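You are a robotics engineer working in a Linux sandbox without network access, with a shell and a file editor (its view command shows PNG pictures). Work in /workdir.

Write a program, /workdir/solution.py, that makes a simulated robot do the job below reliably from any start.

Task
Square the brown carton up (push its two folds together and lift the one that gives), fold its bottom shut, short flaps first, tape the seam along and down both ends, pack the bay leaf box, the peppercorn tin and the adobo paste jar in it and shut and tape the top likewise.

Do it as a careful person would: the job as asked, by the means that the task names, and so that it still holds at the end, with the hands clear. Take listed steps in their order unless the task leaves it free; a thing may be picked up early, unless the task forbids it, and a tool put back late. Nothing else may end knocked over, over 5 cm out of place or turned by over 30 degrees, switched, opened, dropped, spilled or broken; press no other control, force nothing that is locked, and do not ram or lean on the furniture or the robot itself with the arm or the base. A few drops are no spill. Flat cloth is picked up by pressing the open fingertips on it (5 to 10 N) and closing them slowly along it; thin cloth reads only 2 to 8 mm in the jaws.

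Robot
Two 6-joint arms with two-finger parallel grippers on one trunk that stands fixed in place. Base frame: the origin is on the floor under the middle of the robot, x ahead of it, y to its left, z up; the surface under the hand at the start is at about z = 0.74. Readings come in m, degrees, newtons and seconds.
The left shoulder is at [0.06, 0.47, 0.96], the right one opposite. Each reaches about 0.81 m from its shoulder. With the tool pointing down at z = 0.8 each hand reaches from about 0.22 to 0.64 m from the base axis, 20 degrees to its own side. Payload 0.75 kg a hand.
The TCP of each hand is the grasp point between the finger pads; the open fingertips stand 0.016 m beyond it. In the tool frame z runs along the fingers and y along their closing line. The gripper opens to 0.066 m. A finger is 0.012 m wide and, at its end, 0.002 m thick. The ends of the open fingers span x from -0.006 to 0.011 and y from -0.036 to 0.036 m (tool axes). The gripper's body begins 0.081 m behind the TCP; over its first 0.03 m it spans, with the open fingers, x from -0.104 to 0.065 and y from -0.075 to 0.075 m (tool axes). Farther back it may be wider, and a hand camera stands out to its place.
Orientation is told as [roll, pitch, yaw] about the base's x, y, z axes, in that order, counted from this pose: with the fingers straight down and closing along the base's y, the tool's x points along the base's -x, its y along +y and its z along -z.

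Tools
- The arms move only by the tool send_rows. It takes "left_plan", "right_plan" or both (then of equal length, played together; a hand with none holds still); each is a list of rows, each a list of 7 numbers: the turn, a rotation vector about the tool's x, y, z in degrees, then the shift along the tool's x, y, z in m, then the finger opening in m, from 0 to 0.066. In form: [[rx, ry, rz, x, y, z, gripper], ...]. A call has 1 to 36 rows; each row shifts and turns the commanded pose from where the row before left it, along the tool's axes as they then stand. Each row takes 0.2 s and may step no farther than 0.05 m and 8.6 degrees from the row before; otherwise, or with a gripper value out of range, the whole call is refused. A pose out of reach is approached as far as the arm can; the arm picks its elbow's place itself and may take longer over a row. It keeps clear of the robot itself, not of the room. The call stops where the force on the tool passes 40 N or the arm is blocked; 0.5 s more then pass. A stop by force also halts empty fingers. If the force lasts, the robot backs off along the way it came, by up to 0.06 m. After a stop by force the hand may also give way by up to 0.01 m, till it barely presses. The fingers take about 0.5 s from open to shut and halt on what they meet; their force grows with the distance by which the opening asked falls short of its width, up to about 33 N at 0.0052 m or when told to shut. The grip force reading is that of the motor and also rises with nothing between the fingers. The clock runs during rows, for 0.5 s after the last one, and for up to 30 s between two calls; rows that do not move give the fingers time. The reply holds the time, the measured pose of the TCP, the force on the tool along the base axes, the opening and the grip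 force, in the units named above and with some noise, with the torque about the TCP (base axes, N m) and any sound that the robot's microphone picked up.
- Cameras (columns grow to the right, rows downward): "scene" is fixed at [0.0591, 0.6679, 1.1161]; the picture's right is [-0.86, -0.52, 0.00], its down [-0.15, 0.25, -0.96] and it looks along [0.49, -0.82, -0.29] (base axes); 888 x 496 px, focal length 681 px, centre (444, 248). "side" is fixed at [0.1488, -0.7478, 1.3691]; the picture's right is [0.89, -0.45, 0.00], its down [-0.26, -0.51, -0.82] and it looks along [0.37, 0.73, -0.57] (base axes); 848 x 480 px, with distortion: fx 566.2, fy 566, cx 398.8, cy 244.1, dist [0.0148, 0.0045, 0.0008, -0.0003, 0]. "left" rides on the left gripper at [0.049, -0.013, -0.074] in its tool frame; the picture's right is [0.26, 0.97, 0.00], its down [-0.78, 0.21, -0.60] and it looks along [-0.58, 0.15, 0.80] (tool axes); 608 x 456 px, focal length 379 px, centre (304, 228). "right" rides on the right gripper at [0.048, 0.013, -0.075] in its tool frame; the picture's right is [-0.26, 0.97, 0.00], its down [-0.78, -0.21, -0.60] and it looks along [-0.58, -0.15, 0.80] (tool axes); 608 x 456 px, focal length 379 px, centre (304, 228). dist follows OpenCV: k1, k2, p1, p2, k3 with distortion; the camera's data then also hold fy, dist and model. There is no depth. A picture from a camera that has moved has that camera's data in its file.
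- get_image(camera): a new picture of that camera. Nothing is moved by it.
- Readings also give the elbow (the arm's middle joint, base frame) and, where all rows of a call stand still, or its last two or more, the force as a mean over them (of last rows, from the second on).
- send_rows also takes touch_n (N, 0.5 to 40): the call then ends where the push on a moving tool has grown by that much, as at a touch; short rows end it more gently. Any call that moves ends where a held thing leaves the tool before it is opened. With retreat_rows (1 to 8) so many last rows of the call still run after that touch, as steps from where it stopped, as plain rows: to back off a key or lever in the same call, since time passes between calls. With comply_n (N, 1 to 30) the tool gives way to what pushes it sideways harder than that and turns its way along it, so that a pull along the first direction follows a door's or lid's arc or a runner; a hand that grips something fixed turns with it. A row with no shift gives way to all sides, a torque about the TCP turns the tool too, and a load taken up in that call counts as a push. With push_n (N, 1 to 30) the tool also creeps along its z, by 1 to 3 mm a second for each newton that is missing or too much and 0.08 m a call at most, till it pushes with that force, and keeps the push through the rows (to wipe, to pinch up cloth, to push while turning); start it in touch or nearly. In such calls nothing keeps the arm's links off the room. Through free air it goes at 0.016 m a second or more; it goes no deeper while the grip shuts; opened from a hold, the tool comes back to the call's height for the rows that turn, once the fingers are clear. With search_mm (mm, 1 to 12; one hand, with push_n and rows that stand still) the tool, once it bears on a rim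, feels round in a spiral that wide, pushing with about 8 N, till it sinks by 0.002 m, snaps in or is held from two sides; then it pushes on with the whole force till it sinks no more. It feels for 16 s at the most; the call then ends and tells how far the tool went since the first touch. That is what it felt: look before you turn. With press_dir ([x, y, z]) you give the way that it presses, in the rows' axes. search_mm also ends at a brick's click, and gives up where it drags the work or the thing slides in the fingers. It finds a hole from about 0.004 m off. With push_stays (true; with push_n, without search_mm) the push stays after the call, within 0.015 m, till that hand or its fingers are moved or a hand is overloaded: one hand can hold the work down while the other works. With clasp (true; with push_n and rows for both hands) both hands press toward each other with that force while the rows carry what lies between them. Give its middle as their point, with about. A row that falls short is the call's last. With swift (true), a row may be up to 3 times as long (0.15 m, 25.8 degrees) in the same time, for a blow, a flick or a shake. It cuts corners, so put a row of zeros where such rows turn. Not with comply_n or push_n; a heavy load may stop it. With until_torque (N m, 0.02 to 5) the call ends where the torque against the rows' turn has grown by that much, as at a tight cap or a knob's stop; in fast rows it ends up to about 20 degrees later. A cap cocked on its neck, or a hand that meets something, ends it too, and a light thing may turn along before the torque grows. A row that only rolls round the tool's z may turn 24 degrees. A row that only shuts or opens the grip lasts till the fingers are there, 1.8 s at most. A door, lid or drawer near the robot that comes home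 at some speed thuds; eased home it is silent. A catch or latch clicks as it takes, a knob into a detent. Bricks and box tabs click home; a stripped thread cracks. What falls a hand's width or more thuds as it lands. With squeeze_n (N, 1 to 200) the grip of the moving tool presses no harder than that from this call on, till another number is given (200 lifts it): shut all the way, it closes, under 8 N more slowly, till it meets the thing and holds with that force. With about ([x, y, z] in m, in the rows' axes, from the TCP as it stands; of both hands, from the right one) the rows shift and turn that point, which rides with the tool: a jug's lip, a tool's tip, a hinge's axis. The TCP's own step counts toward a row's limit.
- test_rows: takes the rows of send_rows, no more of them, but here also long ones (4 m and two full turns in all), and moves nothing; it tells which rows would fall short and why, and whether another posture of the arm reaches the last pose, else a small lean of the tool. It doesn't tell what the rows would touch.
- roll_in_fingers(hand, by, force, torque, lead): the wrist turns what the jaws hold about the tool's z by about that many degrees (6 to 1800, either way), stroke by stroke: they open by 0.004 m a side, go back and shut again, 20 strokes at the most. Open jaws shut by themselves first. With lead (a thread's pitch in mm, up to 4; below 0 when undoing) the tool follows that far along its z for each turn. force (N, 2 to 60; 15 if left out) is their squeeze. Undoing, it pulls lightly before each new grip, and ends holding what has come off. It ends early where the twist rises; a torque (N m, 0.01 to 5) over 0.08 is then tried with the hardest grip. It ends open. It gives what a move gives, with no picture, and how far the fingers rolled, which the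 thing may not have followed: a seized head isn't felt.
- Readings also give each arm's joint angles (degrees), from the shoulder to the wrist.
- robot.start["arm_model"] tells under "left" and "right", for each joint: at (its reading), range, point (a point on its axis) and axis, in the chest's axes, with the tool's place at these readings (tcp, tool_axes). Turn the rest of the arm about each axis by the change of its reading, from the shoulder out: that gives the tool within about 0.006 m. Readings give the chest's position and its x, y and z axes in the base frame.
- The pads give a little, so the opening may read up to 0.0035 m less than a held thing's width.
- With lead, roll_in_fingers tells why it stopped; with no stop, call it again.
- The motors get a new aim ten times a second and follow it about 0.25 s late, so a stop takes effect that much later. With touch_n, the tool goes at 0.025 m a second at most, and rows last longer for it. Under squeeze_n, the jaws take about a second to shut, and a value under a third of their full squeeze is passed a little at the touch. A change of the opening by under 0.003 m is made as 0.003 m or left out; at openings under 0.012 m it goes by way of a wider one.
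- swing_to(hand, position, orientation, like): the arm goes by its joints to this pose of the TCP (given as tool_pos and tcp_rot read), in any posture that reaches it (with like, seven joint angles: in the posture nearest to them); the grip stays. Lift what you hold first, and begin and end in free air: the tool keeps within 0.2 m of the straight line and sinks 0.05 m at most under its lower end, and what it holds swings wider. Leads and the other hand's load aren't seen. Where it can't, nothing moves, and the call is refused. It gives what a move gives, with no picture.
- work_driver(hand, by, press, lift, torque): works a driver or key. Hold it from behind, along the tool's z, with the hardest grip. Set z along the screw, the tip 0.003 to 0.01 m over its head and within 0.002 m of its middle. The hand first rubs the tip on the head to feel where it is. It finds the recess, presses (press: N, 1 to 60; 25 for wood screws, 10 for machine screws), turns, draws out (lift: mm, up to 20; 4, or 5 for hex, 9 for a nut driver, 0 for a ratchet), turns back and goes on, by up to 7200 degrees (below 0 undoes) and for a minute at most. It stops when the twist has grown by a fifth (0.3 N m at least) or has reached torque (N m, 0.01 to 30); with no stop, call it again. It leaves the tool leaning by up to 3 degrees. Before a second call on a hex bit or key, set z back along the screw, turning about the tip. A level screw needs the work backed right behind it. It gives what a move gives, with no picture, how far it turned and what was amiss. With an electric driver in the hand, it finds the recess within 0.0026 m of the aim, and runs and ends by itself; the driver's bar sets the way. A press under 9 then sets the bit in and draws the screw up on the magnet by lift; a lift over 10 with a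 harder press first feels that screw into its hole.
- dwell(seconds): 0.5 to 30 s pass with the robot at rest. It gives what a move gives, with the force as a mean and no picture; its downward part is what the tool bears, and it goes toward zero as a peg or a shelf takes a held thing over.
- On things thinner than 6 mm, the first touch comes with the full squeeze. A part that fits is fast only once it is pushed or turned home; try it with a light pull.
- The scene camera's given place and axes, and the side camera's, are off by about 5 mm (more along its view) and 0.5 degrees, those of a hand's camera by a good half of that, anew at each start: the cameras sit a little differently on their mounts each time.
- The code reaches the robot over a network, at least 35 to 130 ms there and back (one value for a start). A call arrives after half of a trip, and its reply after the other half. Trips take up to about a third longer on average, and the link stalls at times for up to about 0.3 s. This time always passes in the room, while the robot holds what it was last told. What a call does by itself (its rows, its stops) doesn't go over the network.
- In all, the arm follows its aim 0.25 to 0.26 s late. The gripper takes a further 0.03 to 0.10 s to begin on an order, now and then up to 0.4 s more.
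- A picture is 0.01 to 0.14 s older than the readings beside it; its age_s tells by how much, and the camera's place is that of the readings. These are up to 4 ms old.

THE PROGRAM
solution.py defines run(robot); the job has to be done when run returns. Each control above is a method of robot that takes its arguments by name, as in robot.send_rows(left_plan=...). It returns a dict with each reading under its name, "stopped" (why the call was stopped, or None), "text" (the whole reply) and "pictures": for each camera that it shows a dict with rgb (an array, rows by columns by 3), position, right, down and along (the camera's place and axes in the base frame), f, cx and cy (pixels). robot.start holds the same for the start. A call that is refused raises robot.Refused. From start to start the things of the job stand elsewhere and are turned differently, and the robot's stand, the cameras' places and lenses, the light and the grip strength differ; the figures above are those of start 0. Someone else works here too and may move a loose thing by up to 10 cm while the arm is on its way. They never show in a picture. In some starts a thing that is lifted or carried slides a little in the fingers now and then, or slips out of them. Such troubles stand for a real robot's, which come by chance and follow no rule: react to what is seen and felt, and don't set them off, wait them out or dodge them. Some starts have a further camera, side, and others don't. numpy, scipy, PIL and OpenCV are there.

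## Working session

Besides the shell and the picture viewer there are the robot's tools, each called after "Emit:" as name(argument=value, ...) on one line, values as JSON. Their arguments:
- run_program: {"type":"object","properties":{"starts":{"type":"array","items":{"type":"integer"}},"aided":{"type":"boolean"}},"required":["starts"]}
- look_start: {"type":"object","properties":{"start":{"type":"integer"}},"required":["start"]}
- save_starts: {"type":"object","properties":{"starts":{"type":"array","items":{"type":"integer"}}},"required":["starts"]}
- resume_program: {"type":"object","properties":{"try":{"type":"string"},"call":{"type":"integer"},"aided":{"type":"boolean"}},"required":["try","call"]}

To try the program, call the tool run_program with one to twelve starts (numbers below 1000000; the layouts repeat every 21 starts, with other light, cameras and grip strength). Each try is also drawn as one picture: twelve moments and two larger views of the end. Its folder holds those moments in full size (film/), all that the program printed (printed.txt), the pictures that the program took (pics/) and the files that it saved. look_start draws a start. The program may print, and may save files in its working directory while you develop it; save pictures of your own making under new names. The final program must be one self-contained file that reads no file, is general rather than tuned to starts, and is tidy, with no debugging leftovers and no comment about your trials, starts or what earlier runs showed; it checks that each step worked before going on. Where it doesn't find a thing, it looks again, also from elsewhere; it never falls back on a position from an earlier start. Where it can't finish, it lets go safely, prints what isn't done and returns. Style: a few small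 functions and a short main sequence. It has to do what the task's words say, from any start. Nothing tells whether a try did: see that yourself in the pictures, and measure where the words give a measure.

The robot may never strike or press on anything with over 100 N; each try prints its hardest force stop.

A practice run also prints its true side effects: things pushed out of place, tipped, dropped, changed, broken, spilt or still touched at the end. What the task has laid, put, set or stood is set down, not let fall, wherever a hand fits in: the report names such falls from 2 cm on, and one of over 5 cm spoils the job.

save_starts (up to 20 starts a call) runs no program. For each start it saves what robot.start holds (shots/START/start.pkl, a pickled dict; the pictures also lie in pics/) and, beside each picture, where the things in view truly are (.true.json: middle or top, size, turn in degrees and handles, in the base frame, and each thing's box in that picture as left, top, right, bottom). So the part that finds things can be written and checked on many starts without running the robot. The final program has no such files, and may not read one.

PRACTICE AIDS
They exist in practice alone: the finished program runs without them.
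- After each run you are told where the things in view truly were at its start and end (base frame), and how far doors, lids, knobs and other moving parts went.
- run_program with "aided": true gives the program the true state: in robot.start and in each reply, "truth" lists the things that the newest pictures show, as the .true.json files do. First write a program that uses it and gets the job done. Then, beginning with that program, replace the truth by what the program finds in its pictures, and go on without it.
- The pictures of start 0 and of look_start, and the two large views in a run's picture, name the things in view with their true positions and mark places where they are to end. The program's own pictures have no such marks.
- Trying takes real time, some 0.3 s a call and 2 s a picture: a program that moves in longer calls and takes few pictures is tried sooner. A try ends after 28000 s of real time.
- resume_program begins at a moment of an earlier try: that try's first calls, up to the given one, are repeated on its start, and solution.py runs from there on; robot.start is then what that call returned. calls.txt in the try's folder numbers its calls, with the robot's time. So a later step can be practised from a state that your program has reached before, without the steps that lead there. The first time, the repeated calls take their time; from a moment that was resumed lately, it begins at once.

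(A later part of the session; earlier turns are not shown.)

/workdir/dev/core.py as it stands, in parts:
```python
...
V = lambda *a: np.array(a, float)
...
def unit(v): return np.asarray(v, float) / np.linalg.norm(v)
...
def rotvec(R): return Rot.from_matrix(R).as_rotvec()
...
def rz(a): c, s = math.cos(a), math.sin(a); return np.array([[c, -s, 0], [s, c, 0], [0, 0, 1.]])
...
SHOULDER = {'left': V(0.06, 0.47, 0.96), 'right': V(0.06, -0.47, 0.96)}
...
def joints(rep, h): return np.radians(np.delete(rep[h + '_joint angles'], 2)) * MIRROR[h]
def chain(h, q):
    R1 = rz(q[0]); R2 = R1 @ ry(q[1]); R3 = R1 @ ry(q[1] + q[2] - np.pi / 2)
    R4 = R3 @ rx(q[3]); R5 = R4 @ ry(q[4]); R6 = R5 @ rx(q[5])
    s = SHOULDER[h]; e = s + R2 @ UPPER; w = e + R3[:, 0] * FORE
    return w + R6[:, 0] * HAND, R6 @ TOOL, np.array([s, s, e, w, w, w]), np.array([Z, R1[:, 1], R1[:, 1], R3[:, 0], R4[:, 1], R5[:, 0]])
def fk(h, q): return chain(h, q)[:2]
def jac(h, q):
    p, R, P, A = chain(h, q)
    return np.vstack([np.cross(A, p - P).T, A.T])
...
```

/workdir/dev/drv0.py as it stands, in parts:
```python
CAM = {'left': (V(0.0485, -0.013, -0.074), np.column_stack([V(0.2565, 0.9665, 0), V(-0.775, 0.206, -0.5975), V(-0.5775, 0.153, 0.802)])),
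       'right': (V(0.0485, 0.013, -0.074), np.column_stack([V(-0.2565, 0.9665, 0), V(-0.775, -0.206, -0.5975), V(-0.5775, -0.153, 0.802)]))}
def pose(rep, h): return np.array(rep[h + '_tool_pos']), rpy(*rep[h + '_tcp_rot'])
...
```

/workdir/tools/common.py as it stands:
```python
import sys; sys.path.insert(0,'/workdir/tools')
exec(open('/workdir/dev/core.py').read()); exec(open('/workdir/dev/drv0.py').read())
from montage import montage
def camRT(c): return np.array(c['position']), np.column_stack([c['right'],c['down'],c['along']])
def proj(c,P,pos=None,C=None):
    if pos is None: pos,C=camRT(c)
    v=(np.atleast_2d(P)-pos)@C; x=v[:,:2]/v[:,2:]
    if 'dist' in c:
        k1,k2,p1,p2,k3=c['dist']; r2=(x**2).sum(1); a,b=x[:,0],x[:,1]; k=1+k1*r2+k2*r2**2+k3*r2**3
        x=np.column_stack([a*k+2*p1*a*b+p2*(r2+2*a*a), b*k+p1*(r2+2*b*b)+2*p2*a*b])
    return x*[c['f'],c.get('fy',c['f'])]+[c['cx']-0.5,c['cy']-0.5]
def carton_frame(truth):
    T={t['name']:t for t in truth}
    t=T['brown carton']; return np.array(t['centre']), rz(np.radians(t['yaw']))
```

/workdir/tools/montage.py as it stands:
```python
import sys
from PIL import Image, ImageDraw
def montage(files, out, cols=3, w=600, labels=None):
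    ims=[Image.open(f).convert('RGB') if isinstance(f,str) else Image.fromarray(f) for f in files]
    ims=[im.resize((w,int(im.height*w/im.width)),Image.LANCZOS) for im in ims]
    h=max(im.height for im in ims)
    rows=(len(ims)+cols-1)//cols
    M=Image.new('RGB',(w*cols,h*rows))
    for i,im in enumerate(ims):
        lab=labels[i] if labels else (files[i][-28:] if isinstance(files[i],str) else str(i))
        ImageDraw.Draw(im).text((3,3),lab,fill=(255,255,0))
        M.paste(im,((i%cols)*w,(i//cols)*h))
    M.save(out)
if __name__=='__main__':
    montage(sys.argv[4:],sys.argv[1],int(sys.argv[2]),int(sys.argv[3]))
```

View /workdir/view/a.png

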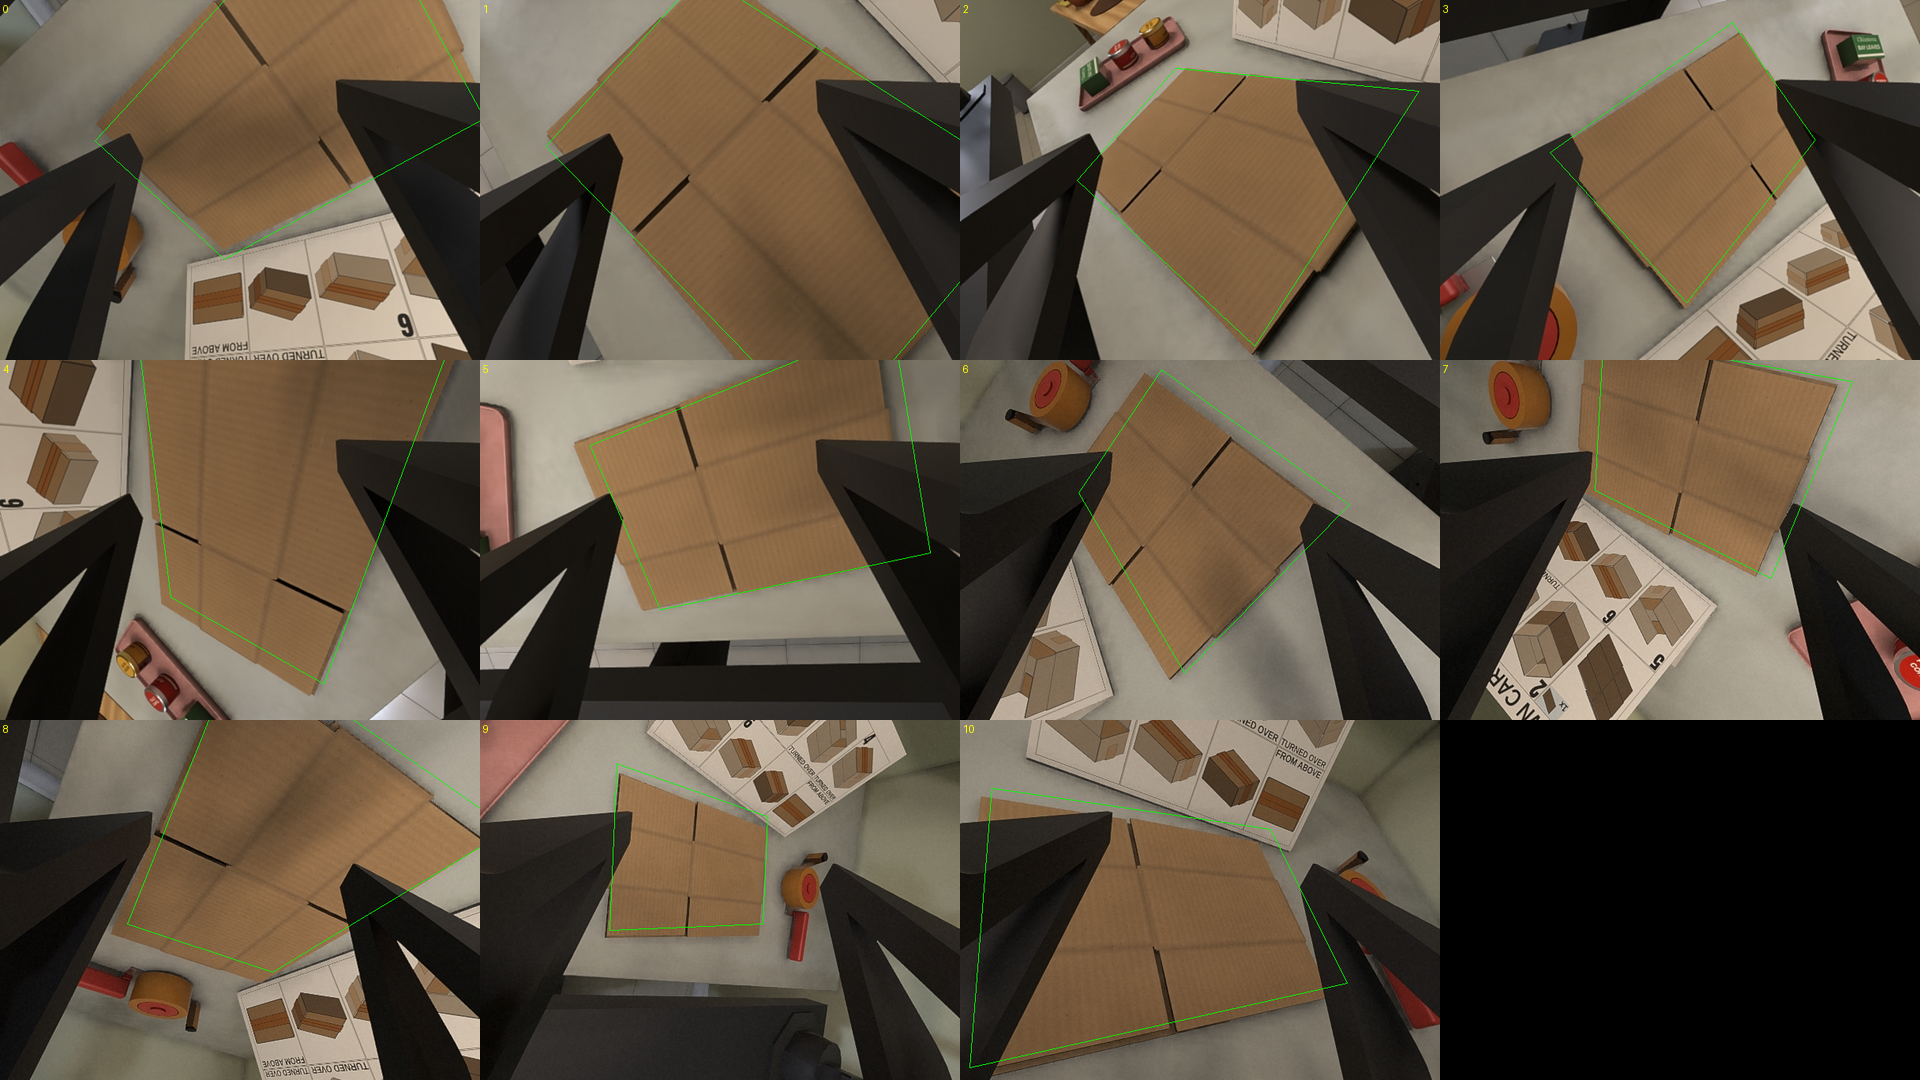

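```bash
cd /workdir; cat > tools/calib1.py <<'E'
exec(open('/workdir/tools/common.py').read())
from scipy.ndimage import map_coordinates
def segs():
    zl=lambda u:0.0055+(u+0.11)*0.035+0.0008
    zb=0.0107
    S=[]
    for s in (1,-1):
        # left flap, counter-clockwise for s=1
        a=[(0.037,0.052,zl(0.037)),(0.037,0.123,zl(0.037)),(-0.107,0.123,zl(-0.107)),(-0.107,0.052,zl(-0.107))]
        b=[(0.257,0.052,zb),(0.257,0.127,zb),(0.043,0.127,zb),(0.043,0.052,zb)]
        for poly in (a,b):
            P=np.array(poly)*[1,s,1]
            if s<0:P=P[::-1]
            S+= [(P[i],P[i+1]) for i in range(3)]
    S.append((V(-0.11,0.046,zl(-0.11)),V(-0.11,-0.046,zl(-0.11))))
    S.append((V(0.26,-0.046,zb),V(0.26,0.046,zb)))
    return S
def samples(S,step=0.006):
    P=[];N=[];I=[]
    for k,(a,b) in enumerate(S):
        n=int(np.linalg.norm(b-a)/step)
        for t in (np.arange(n)+0.5)/n: P.append(a+(b-a)*t);N.append(unit(np.cross(b-a,Z)));I.append(k)
    return np.array(P),np.array(N),np.array(I)
def fit(cam,fm,P,N,slot):
    im=cam['rgb'].astype(np.float32); f=cv2.GaussianBlur(im[...,0]-im[...,2],(0,0),0.7)
    pos,C=camRT(cam); x=np.zeros(6)
    def pr(x,P): return proj(cam,P,pos+x[:3],Rot.from_rotvec(x[3:]).as_matrix()@C)
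    for rng in (45,30,15,8,4,2.5,2.5):
        u=pr(x,P); t=pr(x,P+np.cross(Z,N)*1e-3)-u; n=np.column_stack([t[:,1],-t[:,0]]); n/=np.linalg.norm(n,axis=1)[:,None]
        n*=np.sign(((pr(x,P+N*1e-3)-u)*n).sum(1))[:,None]
        d=np.arange(-rng,rng+0.01,0.25 if rng<5 else 0.5); G=u[:,None]+n[:,None]*d[None,:,None]
        sm=lambda I,G,c=0: map_coordinates(I,[G[...,1],G[...,0]],order=1,cval=c)
        g=sm(f,G-n[:,None])-sm(f,G+n[:,None]); g[sm(fm,G,1)>0]=0
        k=g.argmax(1); ok=(g.max(1)>10)&(k>0)&(k<len(d)-1)
        if rng>10: ok&=~slot
        tg=G[np.arange(len(P)),k]
        r=least_squares(lambda x:np.r_[((pr(x,P[ok])-tg[ok])*n[ok]).sum(1),x[:3]/0.02,x[3:]/0.06],x,loss='cauchy',f_scale=max(0.5,rng/6)); x=r.x
    res=((pr(x,P)-tg)*n).sum(1); res[~ok]=np.nan
    return pos+x[:3],Rot.from_rotvec(x[3:]).as_matrix()@C,res,np.linalg.inv(r.jac.T@r.jac)
if __name__=='__main__':
  out={}
  for run in ('004_start6','004_start18','004_start10'):
    L=pickle.load(open(f'runs/{run}/log.pkl','rb')); c,R=carton_frame(L[0]['rep']['truth']); c[2]=0.7418
    P,N,I=samples(segs()); slot=(np.abs(P[:,0]-0.04)<0.004)&(np.abs(N[:,0])>0.5)
    ims=[];RES=[];acc=0;wt=0; out[run]=[]
    for h in ('right','left'):
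        E=[e for e in L if e['kind']=='pic' and e['cam']==h]
        fm=np.percentile([e['rep']['pictures'][h]['rgb'].max(2) for e in E],50,axis=0)<70
        fm=cv2.dilate(fm.astype(np.uint8),np.ones((9,9))); fm[:3]=fm[-3:]=1; fm[:,:3]=fm[:,-3:]=1; fm=fm.astype(np.float32)
        for e in E:
            cam=e['rep']['pictures'][h]; pos,C,res,cov=fit(cam,fm,P@R.T+c,N@R.T,slot); RES.append(res)
            p0,C0=camRT(cam)
            good=(np.abs(res)<0.7).sum()
            out[run].append(dict(h=h,rep={k:v for k,v in e['last'].items() if k not in('pictures','truth')},cmd=e['cmd'][h],pos=pos,C=C,p0=p0,C0=C0,cov=cov,good=good))
            if run=='004_start6': print(h,good,np.isfinite(res).sum(),(pos-p0)*1000,np.degrees(rotvec(C@C0.T)).round(1),np.sqrt(np.diag(cov)[:3]).max().round(4))
            gu,gv=np.meshgrid(np.arange(-0.13,0.28,0.0003),np.arange(-0.145,0.145,0.0003))
            W=np.stack([gu,gv,np.minimum(0.0107,0.0063+(gu+0.11)*0.035)],-1).reshape(-1,3)@R.T+c; u=proj(cam,W,pos,C).reshape(*gu.shape,2).astype(np.float32)
            w=(1-cv2.remap(fm,u[...,0],u[...,1],1,borderValue=1))*(good>60)*(np.abs(unit(pos-c-R@V(.075,0,0))[2])>0.9)
            acc=acc+cv2.remap(cam['rgb'],u[...,0],u[...,1],1)*w[...,None]; wt=wt+w
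    RES=np.array(RES); print([round(float(np.nanmedian(RES[:,I==k])),2) for k in range(I.max()+1)])
    cv2.imwrite(f'view/rect_{run}.png',(acc/(wt[...,None]+1e-6))[::-1,:,::-1].astype(np.uint8))
  pickle.dump(out,open('calib1.pkl','wb'))
E
python3 tools/calib1.py
```

```text
right 152 160 [ 4.6891 -3.9108 -3.7917] [-1.7 -0.1  2.2] 0.002
right 144 146 [ 8.1302 -3.6588 -2.1636] [-2.3 -0.3  2.3] 0.001
right 123 124 [ 5.4775 -3.5322 -4.5523] [-2.1 -0.5  2.7] 0.0025
right 165 206 [ 0.5236  4.6708 -8.2502] [-2.6 -0.8  2.5] 0.0024
right 114 132 [-5.0488  4.476  -6.6133] [-0.7 -1.7  3.3] 0.0012
right 128 135 [ 1.2245 -0.914  -6.4354] [-1.3 -0.5  3.4] 0.0009
right 190 209 [-1.771   0.8822 -9.091 ] [-1.4 -1.2  3.1] 0.0014
right 194 238 [-3.0643  4.8334 -8.5181] [-1.3 -1.   2.3] 0.0021
right 136 171 [-2.3724  8.8452 -2.5879] [ 0.1 -2.4  2.4] 0.0012
right 131 168 [-0.9054  4.1238 -4.6403] [ 0.1 -1.4  3.1] 0.0012
right 181 206 [ 1.6675  2.4258 -3.6027] [-0.5 -0.4  3. ] 0.0014
right 171 202 [-0.0219  3.6989 -4.3269] [-0.8  0.2  2.4] 0.0019
right 144 195 [ 0.1043  5.6961 -2.1691] [-0.5 -0.1  2.4] 0.0022
right 139 167 [ 2.9062  2.986  -1.932 ] [-0.3 -0.2  3.6] 0.001
right 185 208 [ 1.3405  3.5689 -1.6399] [-1.5  0.8  2.2] 0.0019
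right 199 231 [-0.431   3.4914 -3.5454] [-2.7  0.2  1.2] 0.0019
right 143 166 [ 4.8209  2.1731 -0.2341] [-3.1 -0.6  1.8] 0.0009
right 190 193 [-0.5382 -0.2871 -3.4742] [-2.8 -1.7  0.4] 0.0028
right 132 155 [ 2.7118 -1.3311 -2.7455] [-2.8 -1.9  1.4] 0.0012
right 89 92 [-0.3615 -1.2952 -2.4317] [-2.5  0.3  1.9] 0.0034
right 133 177 [ 1.4974  1.6069 -4.3361] [-2.9  0.1  2. ] 0.0018
right 149 173 [ 9.6194  3.7207 -0.6479] [-3.  -0.2 -0.2] 0.0006
left 158 206 [ 8.5447 -5.3913 -4.4204] [3.  2.3 1. ] 0.0019
left 153 197 [12.1705 -7.3815 -3.4222] [ 3.   3.6 -0.7] 0.0026
left 150 186 [ 9.7893 -5.8844 -2.4027] [ 1.6  3.7 -1.5] 0.0014
left 185 196 [ 3.726  -8.4944 -1.0863] [ 1.4  3.4 -1.9] 0.0018
left 139 165 [ -1.1    -10.8568  -7.2731] [ 2.4  3.1 -1.5] 0.0014
left 113 123 [ 1.375  -8.7595 -3.373 ] [3.3 2.2 0.8] 0.0015
left 152 167 [11.8118 -5.7199 -6.8529] [2.2 2.4 1.3] 0.0021
left 179 240 [12.7168 -4.8368 -6.7708] [ 1.3  2.9 -0.4] 0.003
left 178 195 [ 3.8242 -5.6305 -6.3239] [3.1 0.  2.9] 0.0016
left 151 210 [ 3.4727 -0.9247 -7.8661] [ 0.7 -1.   3.5] 0.0018
left 131 157 [ 3.6381 -5.0987 -6.7792] [2.  0.1 2.1] 0.0007
left 183 216 [-0.6701 -3.9461 -2.5042] [3.1 0.8 2.2] 0.0019
left 187 201 [-2.1465 -1.7204 -6.7984] [0.4 0.1 2.7] 0.0015
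left 191 209 [ 2.7267 -0.7583 -6.3565] [-0.2 -0.1  2.3] 0.0017
left 186 222 [ 8.6304  2.1448 -7.7095] [-1.   0.3  2.2] 0.0029
left 169 209 [11.632   2.0147 -5.71  ] [-1.5  0.4  1.3] 0.002
left 168 207 [13.1175  1.4397 -3.7548] [-3.5 -0.5 -0.2] 0.0012
left 155 190 [ 8.3405  2.2624 -4.2628] [-1.9 -0.7  1.2] 0.0012
left 179 184 [ 2.6009  1.9675 -0.772 ] [-3.2 -1.5  0.3] 0.001
left 154 163 [ 1.271  -2.6989 -3.0695] [-0.2 -0.3  2.6] 0.0022
left 185 192 [1.1593 5.6652 0.823 ] [-3.2 -2.   1. ] 0.0006
left 182 198 [-5.0723 -0.2206 -4.7689] [ 0.4 -1.2  4.4] 0.0025
[0.0, 0.01, 0.0, -0.06, 0.01, 0.01, 0.0, -0.25, -0.0, -0.01, 0.23, -0.01, -0.29, -0.0]
[-0.01, 0.02, -0.02, -0.05, 0.01, 0.01, 0.02, -0.03, -0.01, -0.01, 0.24, -0.02, -0.22, -0.01]
[-0.01, 0.01, 0.03, -0.02, 0.0, -0.01, 0.02, -0.25, -0.01, -0.22, 0.23, -0.0, -0.18, -0.0]
```

View /workdir/view/rect_004_start6.png

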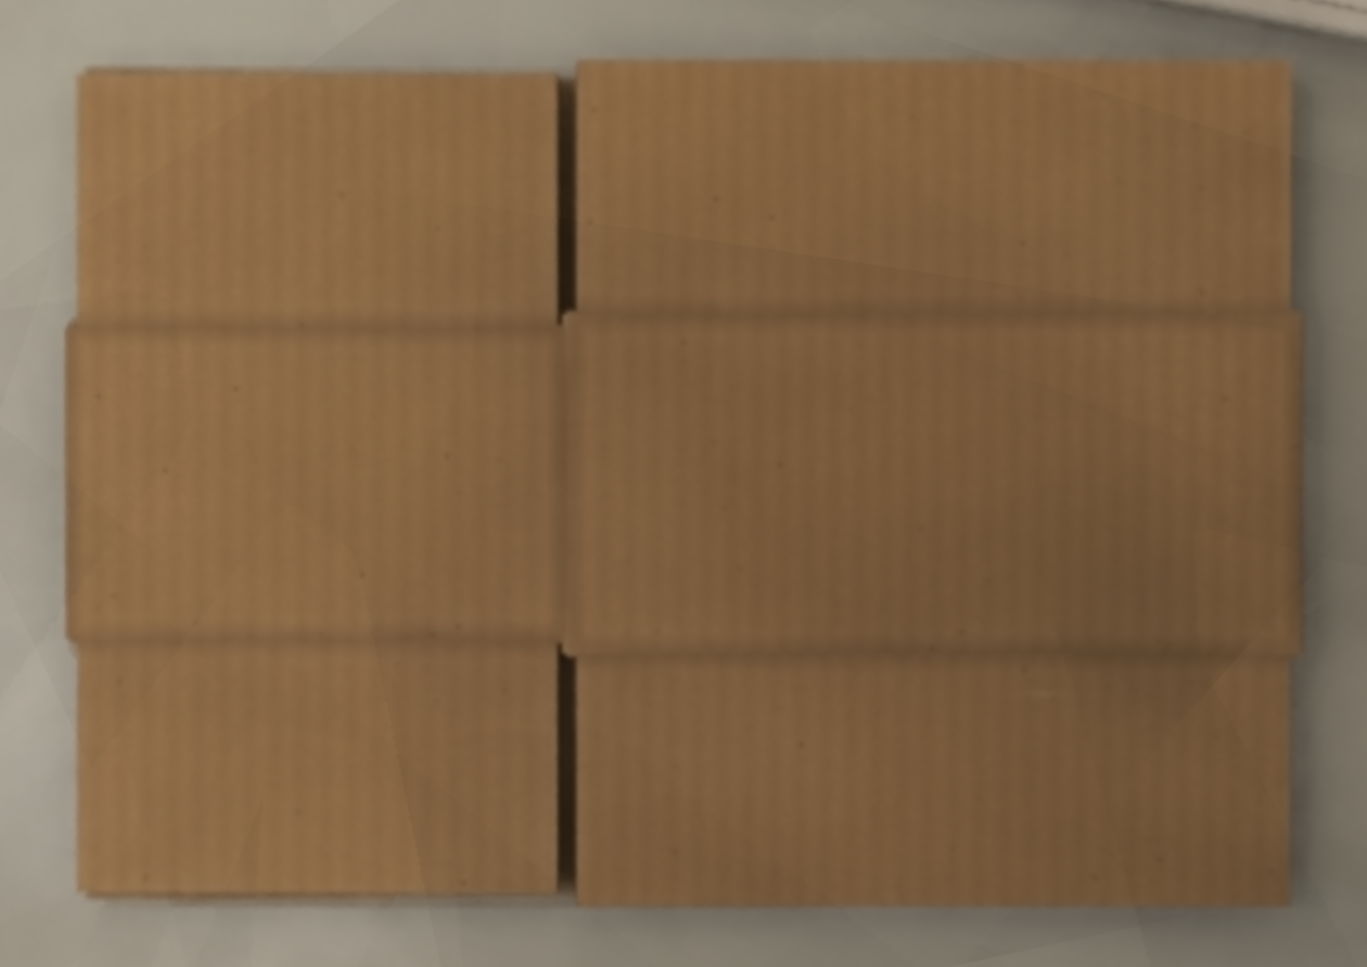

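```bash
cd /workdir; cat > tools/calib2.py <<'E'
exec(open('/workdir/tools/common.py').read())
D=pickle.load(open('calib1.pkl','rb'))
def grav(h,q):
    p,R,P,A=chain(h,q)
    pts=[(1,(P[1]+P[2])/2,0.8),(2,P[2]+(P[3]-P[2])*0.5,0.75),(5,P[3]+R[:,2]*0.09,0.7)]
    t=np.zeros(6)
    for j in range(6):
        for k,c,m in pts:
            if j<=k: t[j]+=A[j]@np.cross(c-P[j],V(0,0,-9.81*m))
    return t
for run,E in D.items():
  for h in ('right','left'):
    F=[e for e in E if e['h']==h and e['good']>80]
    A=[];b=[];rows=[]
    for e in F:
        q=joints(e['rep'],h); p,R,P,Ax=chain(h,q); cp=e['p0']
        J=np.vstack([np.cross(Ax,cp-P).T,Ax.T]); err=np.r_[e['pos']-cp,rotvec(e['C']@e['C0'].T)]
        W=np.linalg.cholesky(np.linalg.inv(e['cov']*0.1+np.diag([3e-4]*3+[1e-3]*3)**2)).T
        rows.append((J,err,W,grav(h,q),R,q,cp))
    def solve(name,feat,prior):
        A=np.vstack([W@feat(J,t,R,q,cp) for J,err,W,t,R,q,cp in rows]); b=np.concatenate([W@r[1] for r in rows])
        x=np.linalg.lstsq(np.vstack([A,np.diag(1/np.array(prior))]),np.r_[b,np.zeros(len(prior))],rcond=None)[0]
        res=np.array([err-feat(J,t,R,q,cp)@x for J,err,W,t,R,q,cp in rows])
        print(run,h,name,'chi',round(np.sqrt(np.mean((A@x-b)**2)),2),'mm',(res[:,:3].std(0)*1000).round(1),'deg',np.degrees(res[:,3:].std(0)).round(2))
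        return x,res
    cam=lambda R:np.block([[R,np.zeros((3,3))],[np.zeros((3,3)),R]])
    wor=lambda cp:np.column_stack([np.r_[X,0,0,0],np.r_[Y,0,0,0],np.r_[np.cross(Z,cp-V(.4,-.1,0)),Z]])
    pc=[.003]*3+[.006]*3+[.001,.001,.006]
    x,_=solve('off',lambda J,t,R,q,cp:np.hstack([J,cam(R),wor(cp)]),[.05]*6+pc)
    x,_=solve('off+g',lambda J,t,R,q,cp:np.hstack([J,J*t,cam(R),wor(cp)]),[.05]*6+[.05]*6+pc); print('   ',np.degrees(x[:6]).round(2),np.degrees(x[6:12]).round(2),(x[12:15]*1000).round(1),np.degrees(x[15:18]).round(2))
    x,_=solve('off+g+b',lambda J,t,R,q,cp:np.hstack([J,J*t,J*np.tanh(t/0.1),cam(R),wor(cp)]),[.05]*6+[.05]*6+[.02]*6+pc); print('   ',np.degrees(x[:6]).round(2),np.degrees(x[6:12]).round(2),np.degrees(x[12:18]).round(2),(x[18:21]*1000).round(1),np.degrees(x[21:24]).round(2))
E
python3 tools/calib2.py
```

```text
004_start6 right off chi 6.58 mm [2.3 3.2 1.8] deg [0.21 0.24 0.15]
004_start6 right off+g chi 6.28 mm [2.3 2.8 2.4] deg [0.21 0.22 0.14]
    [ 0.28 -0.56  0.02 -1.48  1.62 -2.12] [-0.    0.15 -0.06  0.22 -0.01  0.  ] [-3.3 -2.1  1.7] [-0.2   0.02  0.09]
004_start6 right off+g+b chi 6.26 mm [2.3 2.8 2.4] deg [0.22 0.23 0.14]
    [ 0.28 -0.49  0.02 -1.47  1.62 -2.12] [-0.    0.15 -0.07  0.87  0.05  0.  ] [ 0.   -0.05  0.   -0.24 -0.02  0.  ] [-3.4 -2.1  1.8] [-0.18  0.02  0.09]
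004_start6 left off chi 5.9 mm [5.  2.2 2. ] deg [0.3  0.42 0.36]
004_start6 left off+g chi 5.76 mm [5.1 2.3 2.1] deg [0.25 0.5  0.34]
    [-0.32 -0.1  -0.79  2.1   1.01 -3.86] [0.   0.   0.34 0.69 0.25 0.  ] [-0.8 -0.4  7.2] [ 0.28  0.1  -0.09]
004_start6 left off+g+b chi 5.76 mm [5.1 2.3 2.1] deg [0.25 0.5  0.33]
    [-0.32 -0.09 -0.7   2.11  0.99 -3.86] [0.   0.01 0.35 0.55 0.64 0.  ] [-0.   -0.01 -0.11  0.06 -0.1   0.  ] [-0.7 -0.4  7.1] [ 0.29  0.12 -0.09]
004_start18 right off chi 9.65 mm [3.6 3.1 2.1] deg [0.54 0.44 0.37]
004_start18 right off+g chi 8.98 mm [4.  3.8 2.5] deg [0.52 0.58 0.35]
    [ 0.09  0.89 -1.47  3.3  -0.09 -0.22] [ 0.   -0.21  0.17 -0.87 -1.66 -0.  ] [-6.3  4.5  8.8] [ 0.13 -0.    0.06]
004_start18 right off+g+b chi 8.8 mm [3.8 3.8 2.7] deg [0.51 0.63 0.31]
    [ 0.09  0.61 -1.46  3.26 -0.22 -0.22] [-0.   -0.23  0.26 -2.1  -3.46 -0.  ] [-0.    0.36 -0.23  0.44  0.47 -0.  ] [-6.1  4.6  8.7] [0.09 0.01 0.03]
004_start18 left off chi 6.46 mm [5.  2.3 1.9] deg [0.29 0.38 0.37]
004_start18 left off+g chi 6.38 mm [4.7 2.4 2.1] deg [0.3  0.37 0.39]
    [ 1.45 -0.1  -0.56 -3.91  1.43 -0.3 ] [-0.    0.08 -0.   -0.    0.01 -0.  ] [  4.8  -2.7 -12.7] [ 0.27 -0.14  0.05]
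004_start18 left off+g+b chi 6.34 mm [4.8 2.5 2.1] deg [0.3  0.37 0.39]
    [ 1.48  0.   -0.79 -3.98  1.43 -0.24] [-0.    0.08  0.08 -0.84 -0.75 -0.  ] [ 0.    0.   -0.13  0.29  0.19 -0.  ] [  5.   -2.8 -13. ] [ 0.23 -0.12  0.05]
004_start10 right off chi 6.3 mm [3.5 2.1 1.7] deg [0.26 0.46 0.22]
004_start10 right off+g chi 5.53 mm [3.9 2.1 1.7] deg [0.34 0.63 0.28]
    [-0.05  1.76 -0.57  2.16 -1.44  1.53] [-0.   -0.24  0.07 -1.51 -1.47 -0.  ] [ 2.2  0.4 -5. ] [-0.21  0.19  0.19]
004_start10 right off+g+b chi 5.44 mm [3.8 2.1 1.8] deg [0.35 0.64 0.27]
    [-0.07  1.5  -0.35  2.15 -1.44  1.49] [ 0.   -0.24  0.02 -2.35  0.67 -0.  ] [ 0.    0.24 -0.06  0.31 -0.44 -0.  ] [ 2.2  0.5 -4.9] [-0.21  0.18  0.2 ]
004_start10 left off chi 8.47 mm [4.4 2.  1.9] deg [0.28 0.38 0.26]
004_start10 left off+g chi 8.26 mm [4.3 2.  2.4] deg [0.25 0.42 0.28]
    [ 1.77 -0.57  2.64 -2.34  1.86  0.13] [-0.    0.06 -0.71 -0.34  0.66 -0.  ] [ 3.1  1.5 -6.7] [ 0.69 -0.17 -0.21]
004_start10 left off+g+b chi 8.22 mm [4.3 2.  2.4] deg [0.29 0.41 0.29]
    [ 1.77 -0.5   2.08 -2.36  1.83  0.1 ] [-0.    0.05 -0.63  0.82  0.4  -0.  ] [ 0.   -0.08  0.33 -0.39  0.05 -0.  ] [ 3.1  1.5 -6.8] [ 0.73 -0.14 -0.21]
```

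```bash
cd /workdir; cat >> tools/calib2.py <<'E'
    big=[.05]*3+[.05]*3
    base=lambda cp:np.column_stack([np.r_[a,0,0,0] for a in (X,Y,Z)]+[np.r_[np.cross(a,cp-SHOULDER[h]),a] for a in (X,Y,Z)])
    x,res=solve('off+base',lambda J,t,R,q,cp:np.hstack([J,cam(R),base(cp)]),[.05]*6+big+big); print('   ',np.degrees(x[:6]).round(2),(x[6:9]*1000).round(1),np.degrees(x[9:12]).round(2),(x[12:15]*1000).round(1),np.degrees(x[15:18]).round(2))
    x,res=solve('off+g+base',lambda J,t,R,q,cp:np.hstack([J,cam(R),base(cp),J*t]),[.05]*6+big+big+[.05]*6); print('   ',np.degrees(x[:6]).round(2),(x[6:9]*1000).round(1),np.degrees(x[9:12]).round(2),(x[12:15]*1000).round(1),np.degrees(x[15:18]).round(2),np.degrees(x[18:]).round(2))
E
python3 tools/calib2.py | grep -A1 base | grep -v '^--'
```

```text
004_start6 right off+base chi 6.06 mm [3.  3.  2.6] deg [0.22 0.27 0.16]
    [ 0.19  0.55 -0.46 -1.21  1.5  -7.  ] [-5.2  1.7  4.1] [-0.23  0.06  5.23] [2.3 3.4 3. ] [-0.46 -0.49  0.19]
004_start6 right off+g+base chi 5.88 mm [2.8 2.9 2.8] deg [0.19 0.25 0.16]
    [ 0.26  0.01  0.29 -1.16  1.49 -7.78] [-4.9  2.7  3.1] [-0.34  0.11  6.15] [5.  3.8 1.9] [-0.33 -0.69  0.26] [-0.    0.09 -0.12  0.81  0.24  0.  ]
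004_start6 left off+base chi 5.22 mm [5.  2.5 2.9] deg [0.29 0.49 0.3 ]
    [-0.05 -0.31 -0.08  2.47  1.2  -0.47] [-2.2 -4.   7. ] [-0.25  0.14 -2.5 ] [ 0.8 -2.5  1.4] [-0.03  1.39 -0.05]
004_start6 left off+g+base chi 5.15 mm [4.9 2.6 3. ] deg [0.28 0.49 0.3 ]
    [-0.06  0.56 -1.24  2.51  0.92 -0.7 ] [-2.  -4.   7.8] [-0.17  0.3  -2.29] [ 0.6 -2.1  2.7] [-0.8   0.95 -0.06] [-0.    0.    0.39  0.97  0.19  0.  ]
004_start18 right off+base chi 8.86 mm [2.8 2.2 2.7] deg [0.24 0.58 0.33]
    [-0.87  0.49  0.11  3.29 -0.09 -1.27] [-3.9  4.6  4.1] [-0.04 -0.12  1.03] [-14.4   8.3  -7.4] [ 1.2  -1.33 -0.87]
004_start18 right off+g+base chi 8.48 mm [3.3 3.  2.9] deg [0.36 0.67 0.3 ]
    [-0.92  2.2  -1.55  3.28 -0.38 -2.74] [-5.   6.1  7.7] [0.07 0.14 2.45] [-18.2   6.2  -2.8] [ 1.55 -1.81 -0.92] [ 0.   -0.12  0.39  1.38  0.01 -0.  ]
004_start18 left off+base chi 6.33 mm [5.1 2.7 1.8] deg [0.23 0.39 0.36]
    [ 0.39  1.51 -1.28 -3.85  1.49 -1.82] [  5.8  -1.4 -13.5] [-0.03 -0.1   2.25] [ 7.7  5.7 -0.3] [-0.76  0.24  0.39]
004_start18 left off+g+base chi 6.22 mm [4.8 2.8 2. ] deg [0.25 0.4  0.37]
    [ 0.32  0.78 -0.21 -3.67  1.44 -1.66] [  5.5  -1.9 -13.3] [ 0.07 -0.11  1.9 ] [ 9.7  3.9 -1.2] [-1.11  0.1   0.32] [-0.    0.09 -0.15  0.45  0.28 -0.  ]
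004_start10 right off+base chi 5.09 mm [3.4 3.  2.8] deg [0.36 0.48 0.24]
    [-0.42  0.62  0.83  1.67 -1.62 -0.6 ] [ 2.1  1.3 -6.9] [-0.02  0.36  1.54] [-4.3  4.8 -2.5] [ 1.51 -0.1  -0.42]
004_start10 right off+g+base chi 4.62 mm [3.4 3.2 2.8] deg [0.4  0.54 0.27]
    [-0.54  2.22 -0.74  1.72 -1.4  -1.24] [ 1.4  2.4 -4.4] [0.2  0.2  1.95] [-10.4   1.4  -0.5] [ 1.18  0.27 -0.54] [-0.   -0.22  0.1  -0.97 -1.14 -0.  ]
004_start10 left off+base chi 7.5 mm [3.6 2.2 3.4] deg [0.27 0.3  0.26]
    [ 0.33  0.88 -0.37 -1.96  1.54  5.09] [ 0.1 -1.9 -1.4] [ 0.4   0.17 -4.18] [13.8  7.9 10.6] [-0.62  1.01  0.33]
004_start10 left off+g+base chi 7.31 mm [3.6 2.3 3.6] deg [0.22 0.37 0.27]
    [ 0.3   1.9   0.83 -1.91  1.28  4.69] [ 0.2 -1.9  0.2] [ 0.46  0.23 -3.85] [15.   6.8 11.3] [-2.05  0.04  0.3 ] [-0.    0.04 -0.24  1.65  1.58 -0.  ]
```

```bash
cd /workdir; cat > tools/calib3.py <<'E'
exec(open('/workdir/tools/calib2.py').read().split('for run,E')[0])
for run,E in D.items():
  for h in ('right','left'):
    F=[e for e in E if e['h']==h]
    rows=[]; prev=None
    for e in F:
        q=joints(e['rep'],h); p,R,P,Ax=chain(h,q); cp=e['p0']
        dq=q-prev if prev is not None else np.zeros(6); first=prev is None; prev=q
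        if first or e['good']<80: continue
        J=np.vstack([np.cross(Ax,cp-P).T,Ax.T]); err=np.r_[e['pos']-cp,rotvec(e['C']@e['C0'].T)]
        W=np.linalg.cholesky(np.linalg.inv(e['cov']*0.1+np.diag([3e-4]*3+[1e-3]*3)**2)).T
        pp,RR=pose(e['rep'],h); moved=cp-(pp+RR@CAM[h][0])
        tau=jac(h,q).T@np.r_[e['rep'][h+'_wrist_force'],e['rep'][h+'_moment']]
        rows.append(dict(J=J,err=err,W=W,t=grav(h,q),R=R,q=q,cp=cp,s=np.tanh(dq/0.02),moved=moved,tau=tau))
    def solve(name,feat,prior):
        A=np.vstack([r['W']@feat(r) for r in rows]); b=np.concatenate([r['W']@r['err'] for r in rows])
        x=np.linalg.lstsq(np.vstack([A,np.diag(1/np.array(prior))]),np.r_[b,np.zeros(len(prior))],rcond=None)[0]
        res=np.array([r['err']-feat(r)@x for r in rows])
        print(run,h,name,'chi',round(np.sqrt(np.mean((A@x-b)**2)),2),'mm',(res[:,:3].std(0)*1000).round(1),'deg',np.degrees(res[:,3:].std(0)).round(2))
        return x,res
    cam=lambda R:np.block([[R,np.zeros((3,3))],[np.zeros((3,3)),R]])
    wor=lambda cp:np.column_stack([np.r_[X,0,0,0],np.r_[Y,0,0,0],np.r_[np.cross(Z,cp-V(.4,-.1,0)),Z]])
    pc=[.003]*3+[.006]*3+[.001,.001,.006]
    print('moved',np.abs([r['moved'] for r in rows]).mean(0))
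    x,_=solve('dir',lambda r:np.hstack([r['J'],r['J']*r['t'],r['J']*r['s'],cam(r['R']),wor(r['cp'])]),[.05]*6+[.05]*6+[.02]*6+pc); print('   ',np.degrees(x[:6]).round(2),np.degrees(x[6:12]).round(2),np.degrees(x[12:18]).round(2),(x[18:21]*1000).round(1),np.degrees(x[21:24]).round(2))
    x,_=solve('tau',lambda r:np.hstack([r['J'],r['J']*r['t'],r['J']*r['tau'],cam(r['R']),wor(r['cp'])]),[.05]*6+[.05]*6+[.02]*6+pc); print('   ',np.degrees(x[:6]).round(2),np.degrees(x[6:12]).round(2),np.degrees(x[12:18]).round(2),(x[18:21]*1000).round(1),np.degrees(x[21:24]).round(2))
E
python3 tools/calib3.py
```

```text
moved [0.001  0.0006 0.0005]
004_start6 right dir chi 2.17 mm [1.7 1.3 0.8] deg [0.17 0.19 0.13]
    [-0.06 -0.5   0.25 -1.42  1.46 -2.19] [ 0.    0.05  0.01  0.19 -0.05 -0.  ] [-0.05 -0.   -0.03 -0.03 -0.05 -0.02] [-4.4  0.3  3. ] [-0.01  0.21 -0.08]
004_start6 right tau chi 2.03 mm [1.5 1.3 0.8] deg [0.17 0.18 0.14]
    [-0.01 -0.48  0.24 -1.44  1.44 -2.16] [-0.    0.04  0.01  0.1  -0.13 -0.  ] [ 0.18 -0.01  0.01  0.04 -0.06  1.29] [-4.6  0.3  2.9] [-0.01  0.2  -0.05]
moved [0.0006 0.0004 0.0003]
004_start6 left dir chi 3.29 mm [3.4 1.1 1.4] deg [0.19 0.28 0.24]
    [-0.3   0.01 -0.11  2.2   1.3  -4.21] [-0.    0.01  0.09  0.02  0.04 -0.  ] [ 0.01  0.02 -0.02 -0.05 -0.02 -0.  ] [-3.3 -2.7  4.5] [ 0.13  0.16 -0.11]
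004_start6 left tau chi 3.27 mm [3.4 1.1 1.4] deg [0.2  0.29 0.22]
    [-0.3   0.02 -0.14  2.18  1.3  -4.18] [-0.    0.01  0.11  0.1  -0.07  0.  ] [-0.02 -0.02  0.03 -0.12 -0.03  0.77] [-3.2 -2.7  4.5] [ 0.13  0.17 -0.1 ]
moved [0.0003 0.0006 0.0004]
004_start18 right dir chi 1.65 mm [1.5 1.3 0.9] deg [0.13 0.21 0.1 ]
    [-1.4  -0.25 -0.17  4.51 -0.17 -0.13] [-0.    0.01 -0.06 -0.37 -0.26 -0.  ] [ 0.02  0.    0.01 -0.02 -0.01 -0.01] [-3.5  1.   4. ] [ 0.08 -0.13 -0.03]
004_start18 right tau chi 1.65 mm [1.5 1.3 0.9] deg [0.12 0.2  0.09]
    [-1.41 -0.23 -0.19  4.51 -0.19 -0.14] [-0.    0.01 -0.05 -0.36 -0.24  0.  ] [-0.01 -0.02 -0.   -0.01  0.01  0.54] [-3.4  1.   3.8] [ 0.08 -0.12 -0.03]
moved [0.0005 0.0005 0.0004]
004_start18 left dir chi 3.59 mm [3.9 2.  1.4] deg [0.23 0.31 0.23]
    [ 2.08 -0.02 -0.3  -4.54  1.8   0.02] [-0.   -0.01  0.04 -0.39 -0.71 -0.  ] [-0.   -0.01 -0.04  0.01 -0.06  0.06] [ 1.5  0.2 -6.5] [ 0.3  -0.06 -0.04]
004_start18 left tau chi 3.61 mm [3.8 2.  1.4] deg [0.24 0.31 0.23]
    [ 2.07 -0.04 -0.24 -4.53  1.82  0.01] [ 0.   -0.01  0.01 -0.36 -0.5  -0.  ] [ 0.03  0.01  0.02 -0.08 -0.04 -1.02] [ 1.4  0.2 -6.2] [ 0.3  -0.07 -0.04]
moved [0.0007 0.0006 0.0004]
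004_start10 right dir chi 2.1 mm [2.6 1.4 1. ] deg [0.18 0.28 0.18]
    [-0.42 -0.24  0.34  2.25 -1.81  0.96] [-0.   -0.   -0.05 -0.42 -0.34  0.  ] [ 0.03 -0.01  0.    0.01 -0.05  0.06] [ 2.2 -1.5 -0.5] [-0.13  0.36  0.02]
004_start10 right tau chi 2.14 mm [2.7 1.4 1.1] deg [0.18 0.28 0.17]
    [-0.42 -0.22  0.28  2.24 -1.82  0.97] [-0.   -0.   -0.04 -0.41 -0.2   0.  ] [-0.    0.   -0.   -0.04 -0.01 -1.44] [ 2.2 -1.5 -0.5] [-0.15  0.36  0.01]
moved [0.0006 0.0003 0.0003]
004_start10 left dir chi 3.56 mm [3.5 1.3 1.2] deg [0.16 0.26 0.23]
    [ 1.41 -0.12  1.16 -2.54  1.88  0.23] [ 0.   -0.02 -0.24 -0.37 -0.24  0.  ] [-0.02 -0.01 -0.01 -0.04 -0.02  0.08] [ 0.7  1.1 -1.5] [ 0.29  0.06 -0.06]
004_start10 left tau chi 3.59 mm [3.5 1.3 1.2] deg [0.17 0.27 0.23]
    [ 1.41 -0.27  1.16 -2.55  1.86  0.23] [-0.   -0.01 -0.21 -0.27 -0.2   0.  ] [-0.    0.   -0.01 -0.06  0.02  0.31] [ 0.6  1.1 -1.4] [ 0.31  0.08 -0.06]
```

```bash
cd /workdir; cat > tools/calib4.py <<'E'
exec(open('/workdir/tools/calib2.py').read().split('for run,E')[0])
for run,E in D.items():
  L=pickle.load(open(f'runs/{run}/log.pkl','rb')); c,Rc=carton_frame(L[0]['rep']['truth']); cc=c+Rc@V(.075,0,0)
  for h in ('right','left'):
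    F=[e for e in E if e['h']==h and e['good']>80]
    def pred(x,e):
        q=joints(e['rep'],h); pr,Rr=fk(h,q)
        p,R=fk(h,q+x[:6]+x[15:21]*grav(h,q)+x[21:27]*np.sin(q)+x[27:33]*np.cos(q))
        # camera as given, moved with the tool
        cp=p+R@(Rr.T@(e['p0']-pr)+x[6:9]); C=R@Rot.from_rotvec(x[9:12]).as_matrix()@Rr.T@e['C0']
        Wd=rz(x[14]); return Wd@(cp-cc)+cc+V(x[12],x[13],0),Wd@C
    def err(x,e):
        cp,C=pred(x,e); return np.r_[e['pos']-cp,rotvec(e['C']@C.T)]
    for e in F: e['W']=np.linalg.cholesky(np.linalg.inv(e['cov']*0.5+np.diag([3e-4]*3+[1e-3]*3)**2)).T
    for nm,pr in (('off',[.05]*6+[.003]*3+[.006]*3+[.001,.001,.006]+[1e-5]*18),('g',[.05]*6+[.003]*3+[.006]*3+[.001,.001,.006]+[.02]*6+[1e-5]*12),('ecc',[.05]*6+[.003]*3+[.006]*3+[.001,.001,.006]+[.02]*6+[.01]*12)):
        pr=np.array(pr)
        r=least_squares(lambda y:np.r_[np.concatenate([e['W']@err(y*pr,e) for e in F]),y],np.zeros(33),loss='soft_l1'); x=r.x*pr
        res=np.array([err(x,e) for e in F]); at=np.array([v[:3]+np.cross(v[3:],cc-e['pos']) for v,e in zip(res,F)])
        print(run,h,nm,'chi',np.sqrt(np.mean(r.fun**2)).round(2),'cam mm',(np.median(np.abs(res[:,:3]),0)*1480).round(1),'at carton',(np.median(np.abs(at),0)*1480).round(1),(np.abs(at).max(0)*1000).round(1),np.degrees(x[:6]).round(1),(x[6:9]*1000).round(1),np.degrees(x[9:12]).round(1),np.degrees(x[15:21]).round(2)[1:5] if nm=='g' else '')
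E
python3 tools/calib4.py
```

```text
004_start6 right off chi 1.46 cam mm [1.4 0.8 0.8] at carton [0.4 0.7 0.4] [3.6 1.5 1.4] [ 0.1 -0.1 -0.  -1.5  1.5 -2.1] [-4.8  0.3  3.2] [-0.   0.2 -0. ] 
004_start6 right g chi 1.43 cam mm [1.6 0.8 0.9] at carton [0.3 0.4 0.5] [3.6 1.8 1.1] [ 0.1 -0.3  0.  -1.5  1.5 -2.1] [-4.7  0.3  2.9] [-0.   0.2 -0. ] [ 0.03  0.02  0.04 -0.11]
004_start6 right ecc chi 1.33 cam mm [1.6 0.9 0.8] at carton [0.4 0.3 0.4] [3.3 1.7 0.8] [ 0.   0.4 -0.2 -1.5  1.3 -2.1] [-4.6  0.3  3. ] [-0.   0.2 -0. ] 
004_start6 left off chi 1.96 cam mm [4.4 1.4 1.5] at carton [1.2 0.9 1.1] [2.5 1.6 1.7] [-0.2  0.3 -0.1  2.1  1.4 -4.3] [-2.6 -3.1  3.3] [ 0.1  0.2 -0. ] 
004_start6 left g chi 1.96 cam mm [4.4 1.4 1.5] at carton [1.2 0.9 1.1] [2.6 1.7 1.7] [-0.2  0.4 -0.1  2.1  1.4 -4.2] [-2.5 -3.1  3.2] [ 0.1  0.2 -0. ] [-0.   -0.01  0.02 -0.04]
004_start6 left ecc chi 1.9 cam mm [4.  1.4 1.6] at carton [1.  0.9 1.1] [3.1 1.7 2. ] [-1.1 -0.2  0.4  2.   1.8 -4.2] [-2.9 -3.1  3. ] [ 0.1  0.2 -0. ] 
004_start18 right off chi 1.51 cam mm [1.5 0.9 1. ] at carton [0.5 0.4 0.5] [3.  2.2 1.6] [-1.7 -0.2 -0.3  4.5 -0.1 -0.2] [-3.   1.3  3.9] [ 0.1 -0.1 -0. ] 
004_start18 right g chi 1.39 cam mm [1.7 1.  1. ] at carton [0.3 0.4 0.7] [2.9 1.9 1.1] [-1.7 -0.4 -0.1  4.5 -0.2 -0.2] [-3.1  1.3  3.7] [ 0.1 -0.1 -0. ] [ 0.03 -0.03 -0.27 -0.15]
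004_start18 right ecc chi 1.35 cam mm [1.5 1.1 0.9] at carton [0.3 0.2 0.6] [2.8 1.7 1. ] [-1.5 -0.8  0.1  4.5 -0.3 -0.2] [-3.1  1.2  3.8] [ 0.1 -0.1 -0. ] 
004_start18 left off chi 2.11 cam mm [5.3 2.5 1.5] at carton [1.2 0.6 1.1] [3.6 2.7 2.4] [ 1.9 -0.3 -0.1 -4.5  1.8  0. ] [ 1.3 -0.2 -4.9] [ 0.2  0.1 -0. ] 
004_start18 left g chi 2.02 cam mm [5.4 2.5 1.6] at carton [1.5 0.7 0.9] [3.1 2.1 2.4] [ 1.9  0.1 -0.2 -4.5  1.9  0.1] [ 1.7  0.1 -5.7] [ 0.2 -0.  -0. ] [-0.01 -0.05 -0.41 -0.39]
004_start18 left ecc chi 1.97 cam mm [5.  2.5 1.3] at carton [1.4 1.  0.8] [3.4 1.9 2. ] [ 1.5 -0.3 -0.6 -4.5  1.5  0.1] [ 2.3 -0.1 -6.9] [ 0.1 -0.1 -0. ] 
004_start10 right off chi 1.37 cam mm [2.2 0.6 1.4] at carton [0.5 0.3 0.8] [3.9 1.4 1.9] [-0.8 -0.4  0.4  2.3 -1.8  0.8] [ 2.9 -1.9 -0.9] [-0.1  0.4  0. ] 
004_start10 right g chi 1.32 cam mm [1.8 0.7 1.1] at carton [0.4 0.2 0.5] [3.9 1.2 2.2] [-0.8 -0.3  0.4  2.3 -1.8  0.9] [ 2.7 -1.8 -0.9] [-0.1  0.3  0. ] [ 0.01 -0.04 -0.38 -0.15]
004_start10 right ecc chi 1.22 cam mm [2.  0.5 1.3] at carton [0.3 0.3 0.6] [3.9 1.4 1.9] [-0.6 -0.7  0.5  2.3 -1.8  0.9] [ 2.3 -1.8 -0. ] [-0.1  0.4  0. ] 
004_start10 left off chi 2.26 cam mm [4.9 1.6 1.4] at carton [1.6 1.3 1. ] [2.9 1.9 3.2] [ 1.4 -0.4  0.5 -2.5  1.8 -0. ] [ 0.3  1.1 -0.7] [ 0.4  0.1 -0. ] 
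004_start10 left g chi 2.16 cam mm [4.5 1.8 1.5] at carton [1.6 1.1 0.9] [2.7 2.3 3.7] [ 1.4 -0.   1.1 -2.5  2.  -0. ] [ 0.5  1.  -1.4] [ 0.3  0.  -0. ] [-0.02 -0.27 -0.41 -0.26]
004_start10 left ecc chi 2.08 cam mm [4.4 1.9 1.1] at carton [1.3 1.1 1.1] [2.8 2.1 3.5] [ 0.9  0.3  0.6 -2.5  1.8 -0. ] [ 0.7  0.8 -1.9] [ 0.4  0.1 -0. ] 
```

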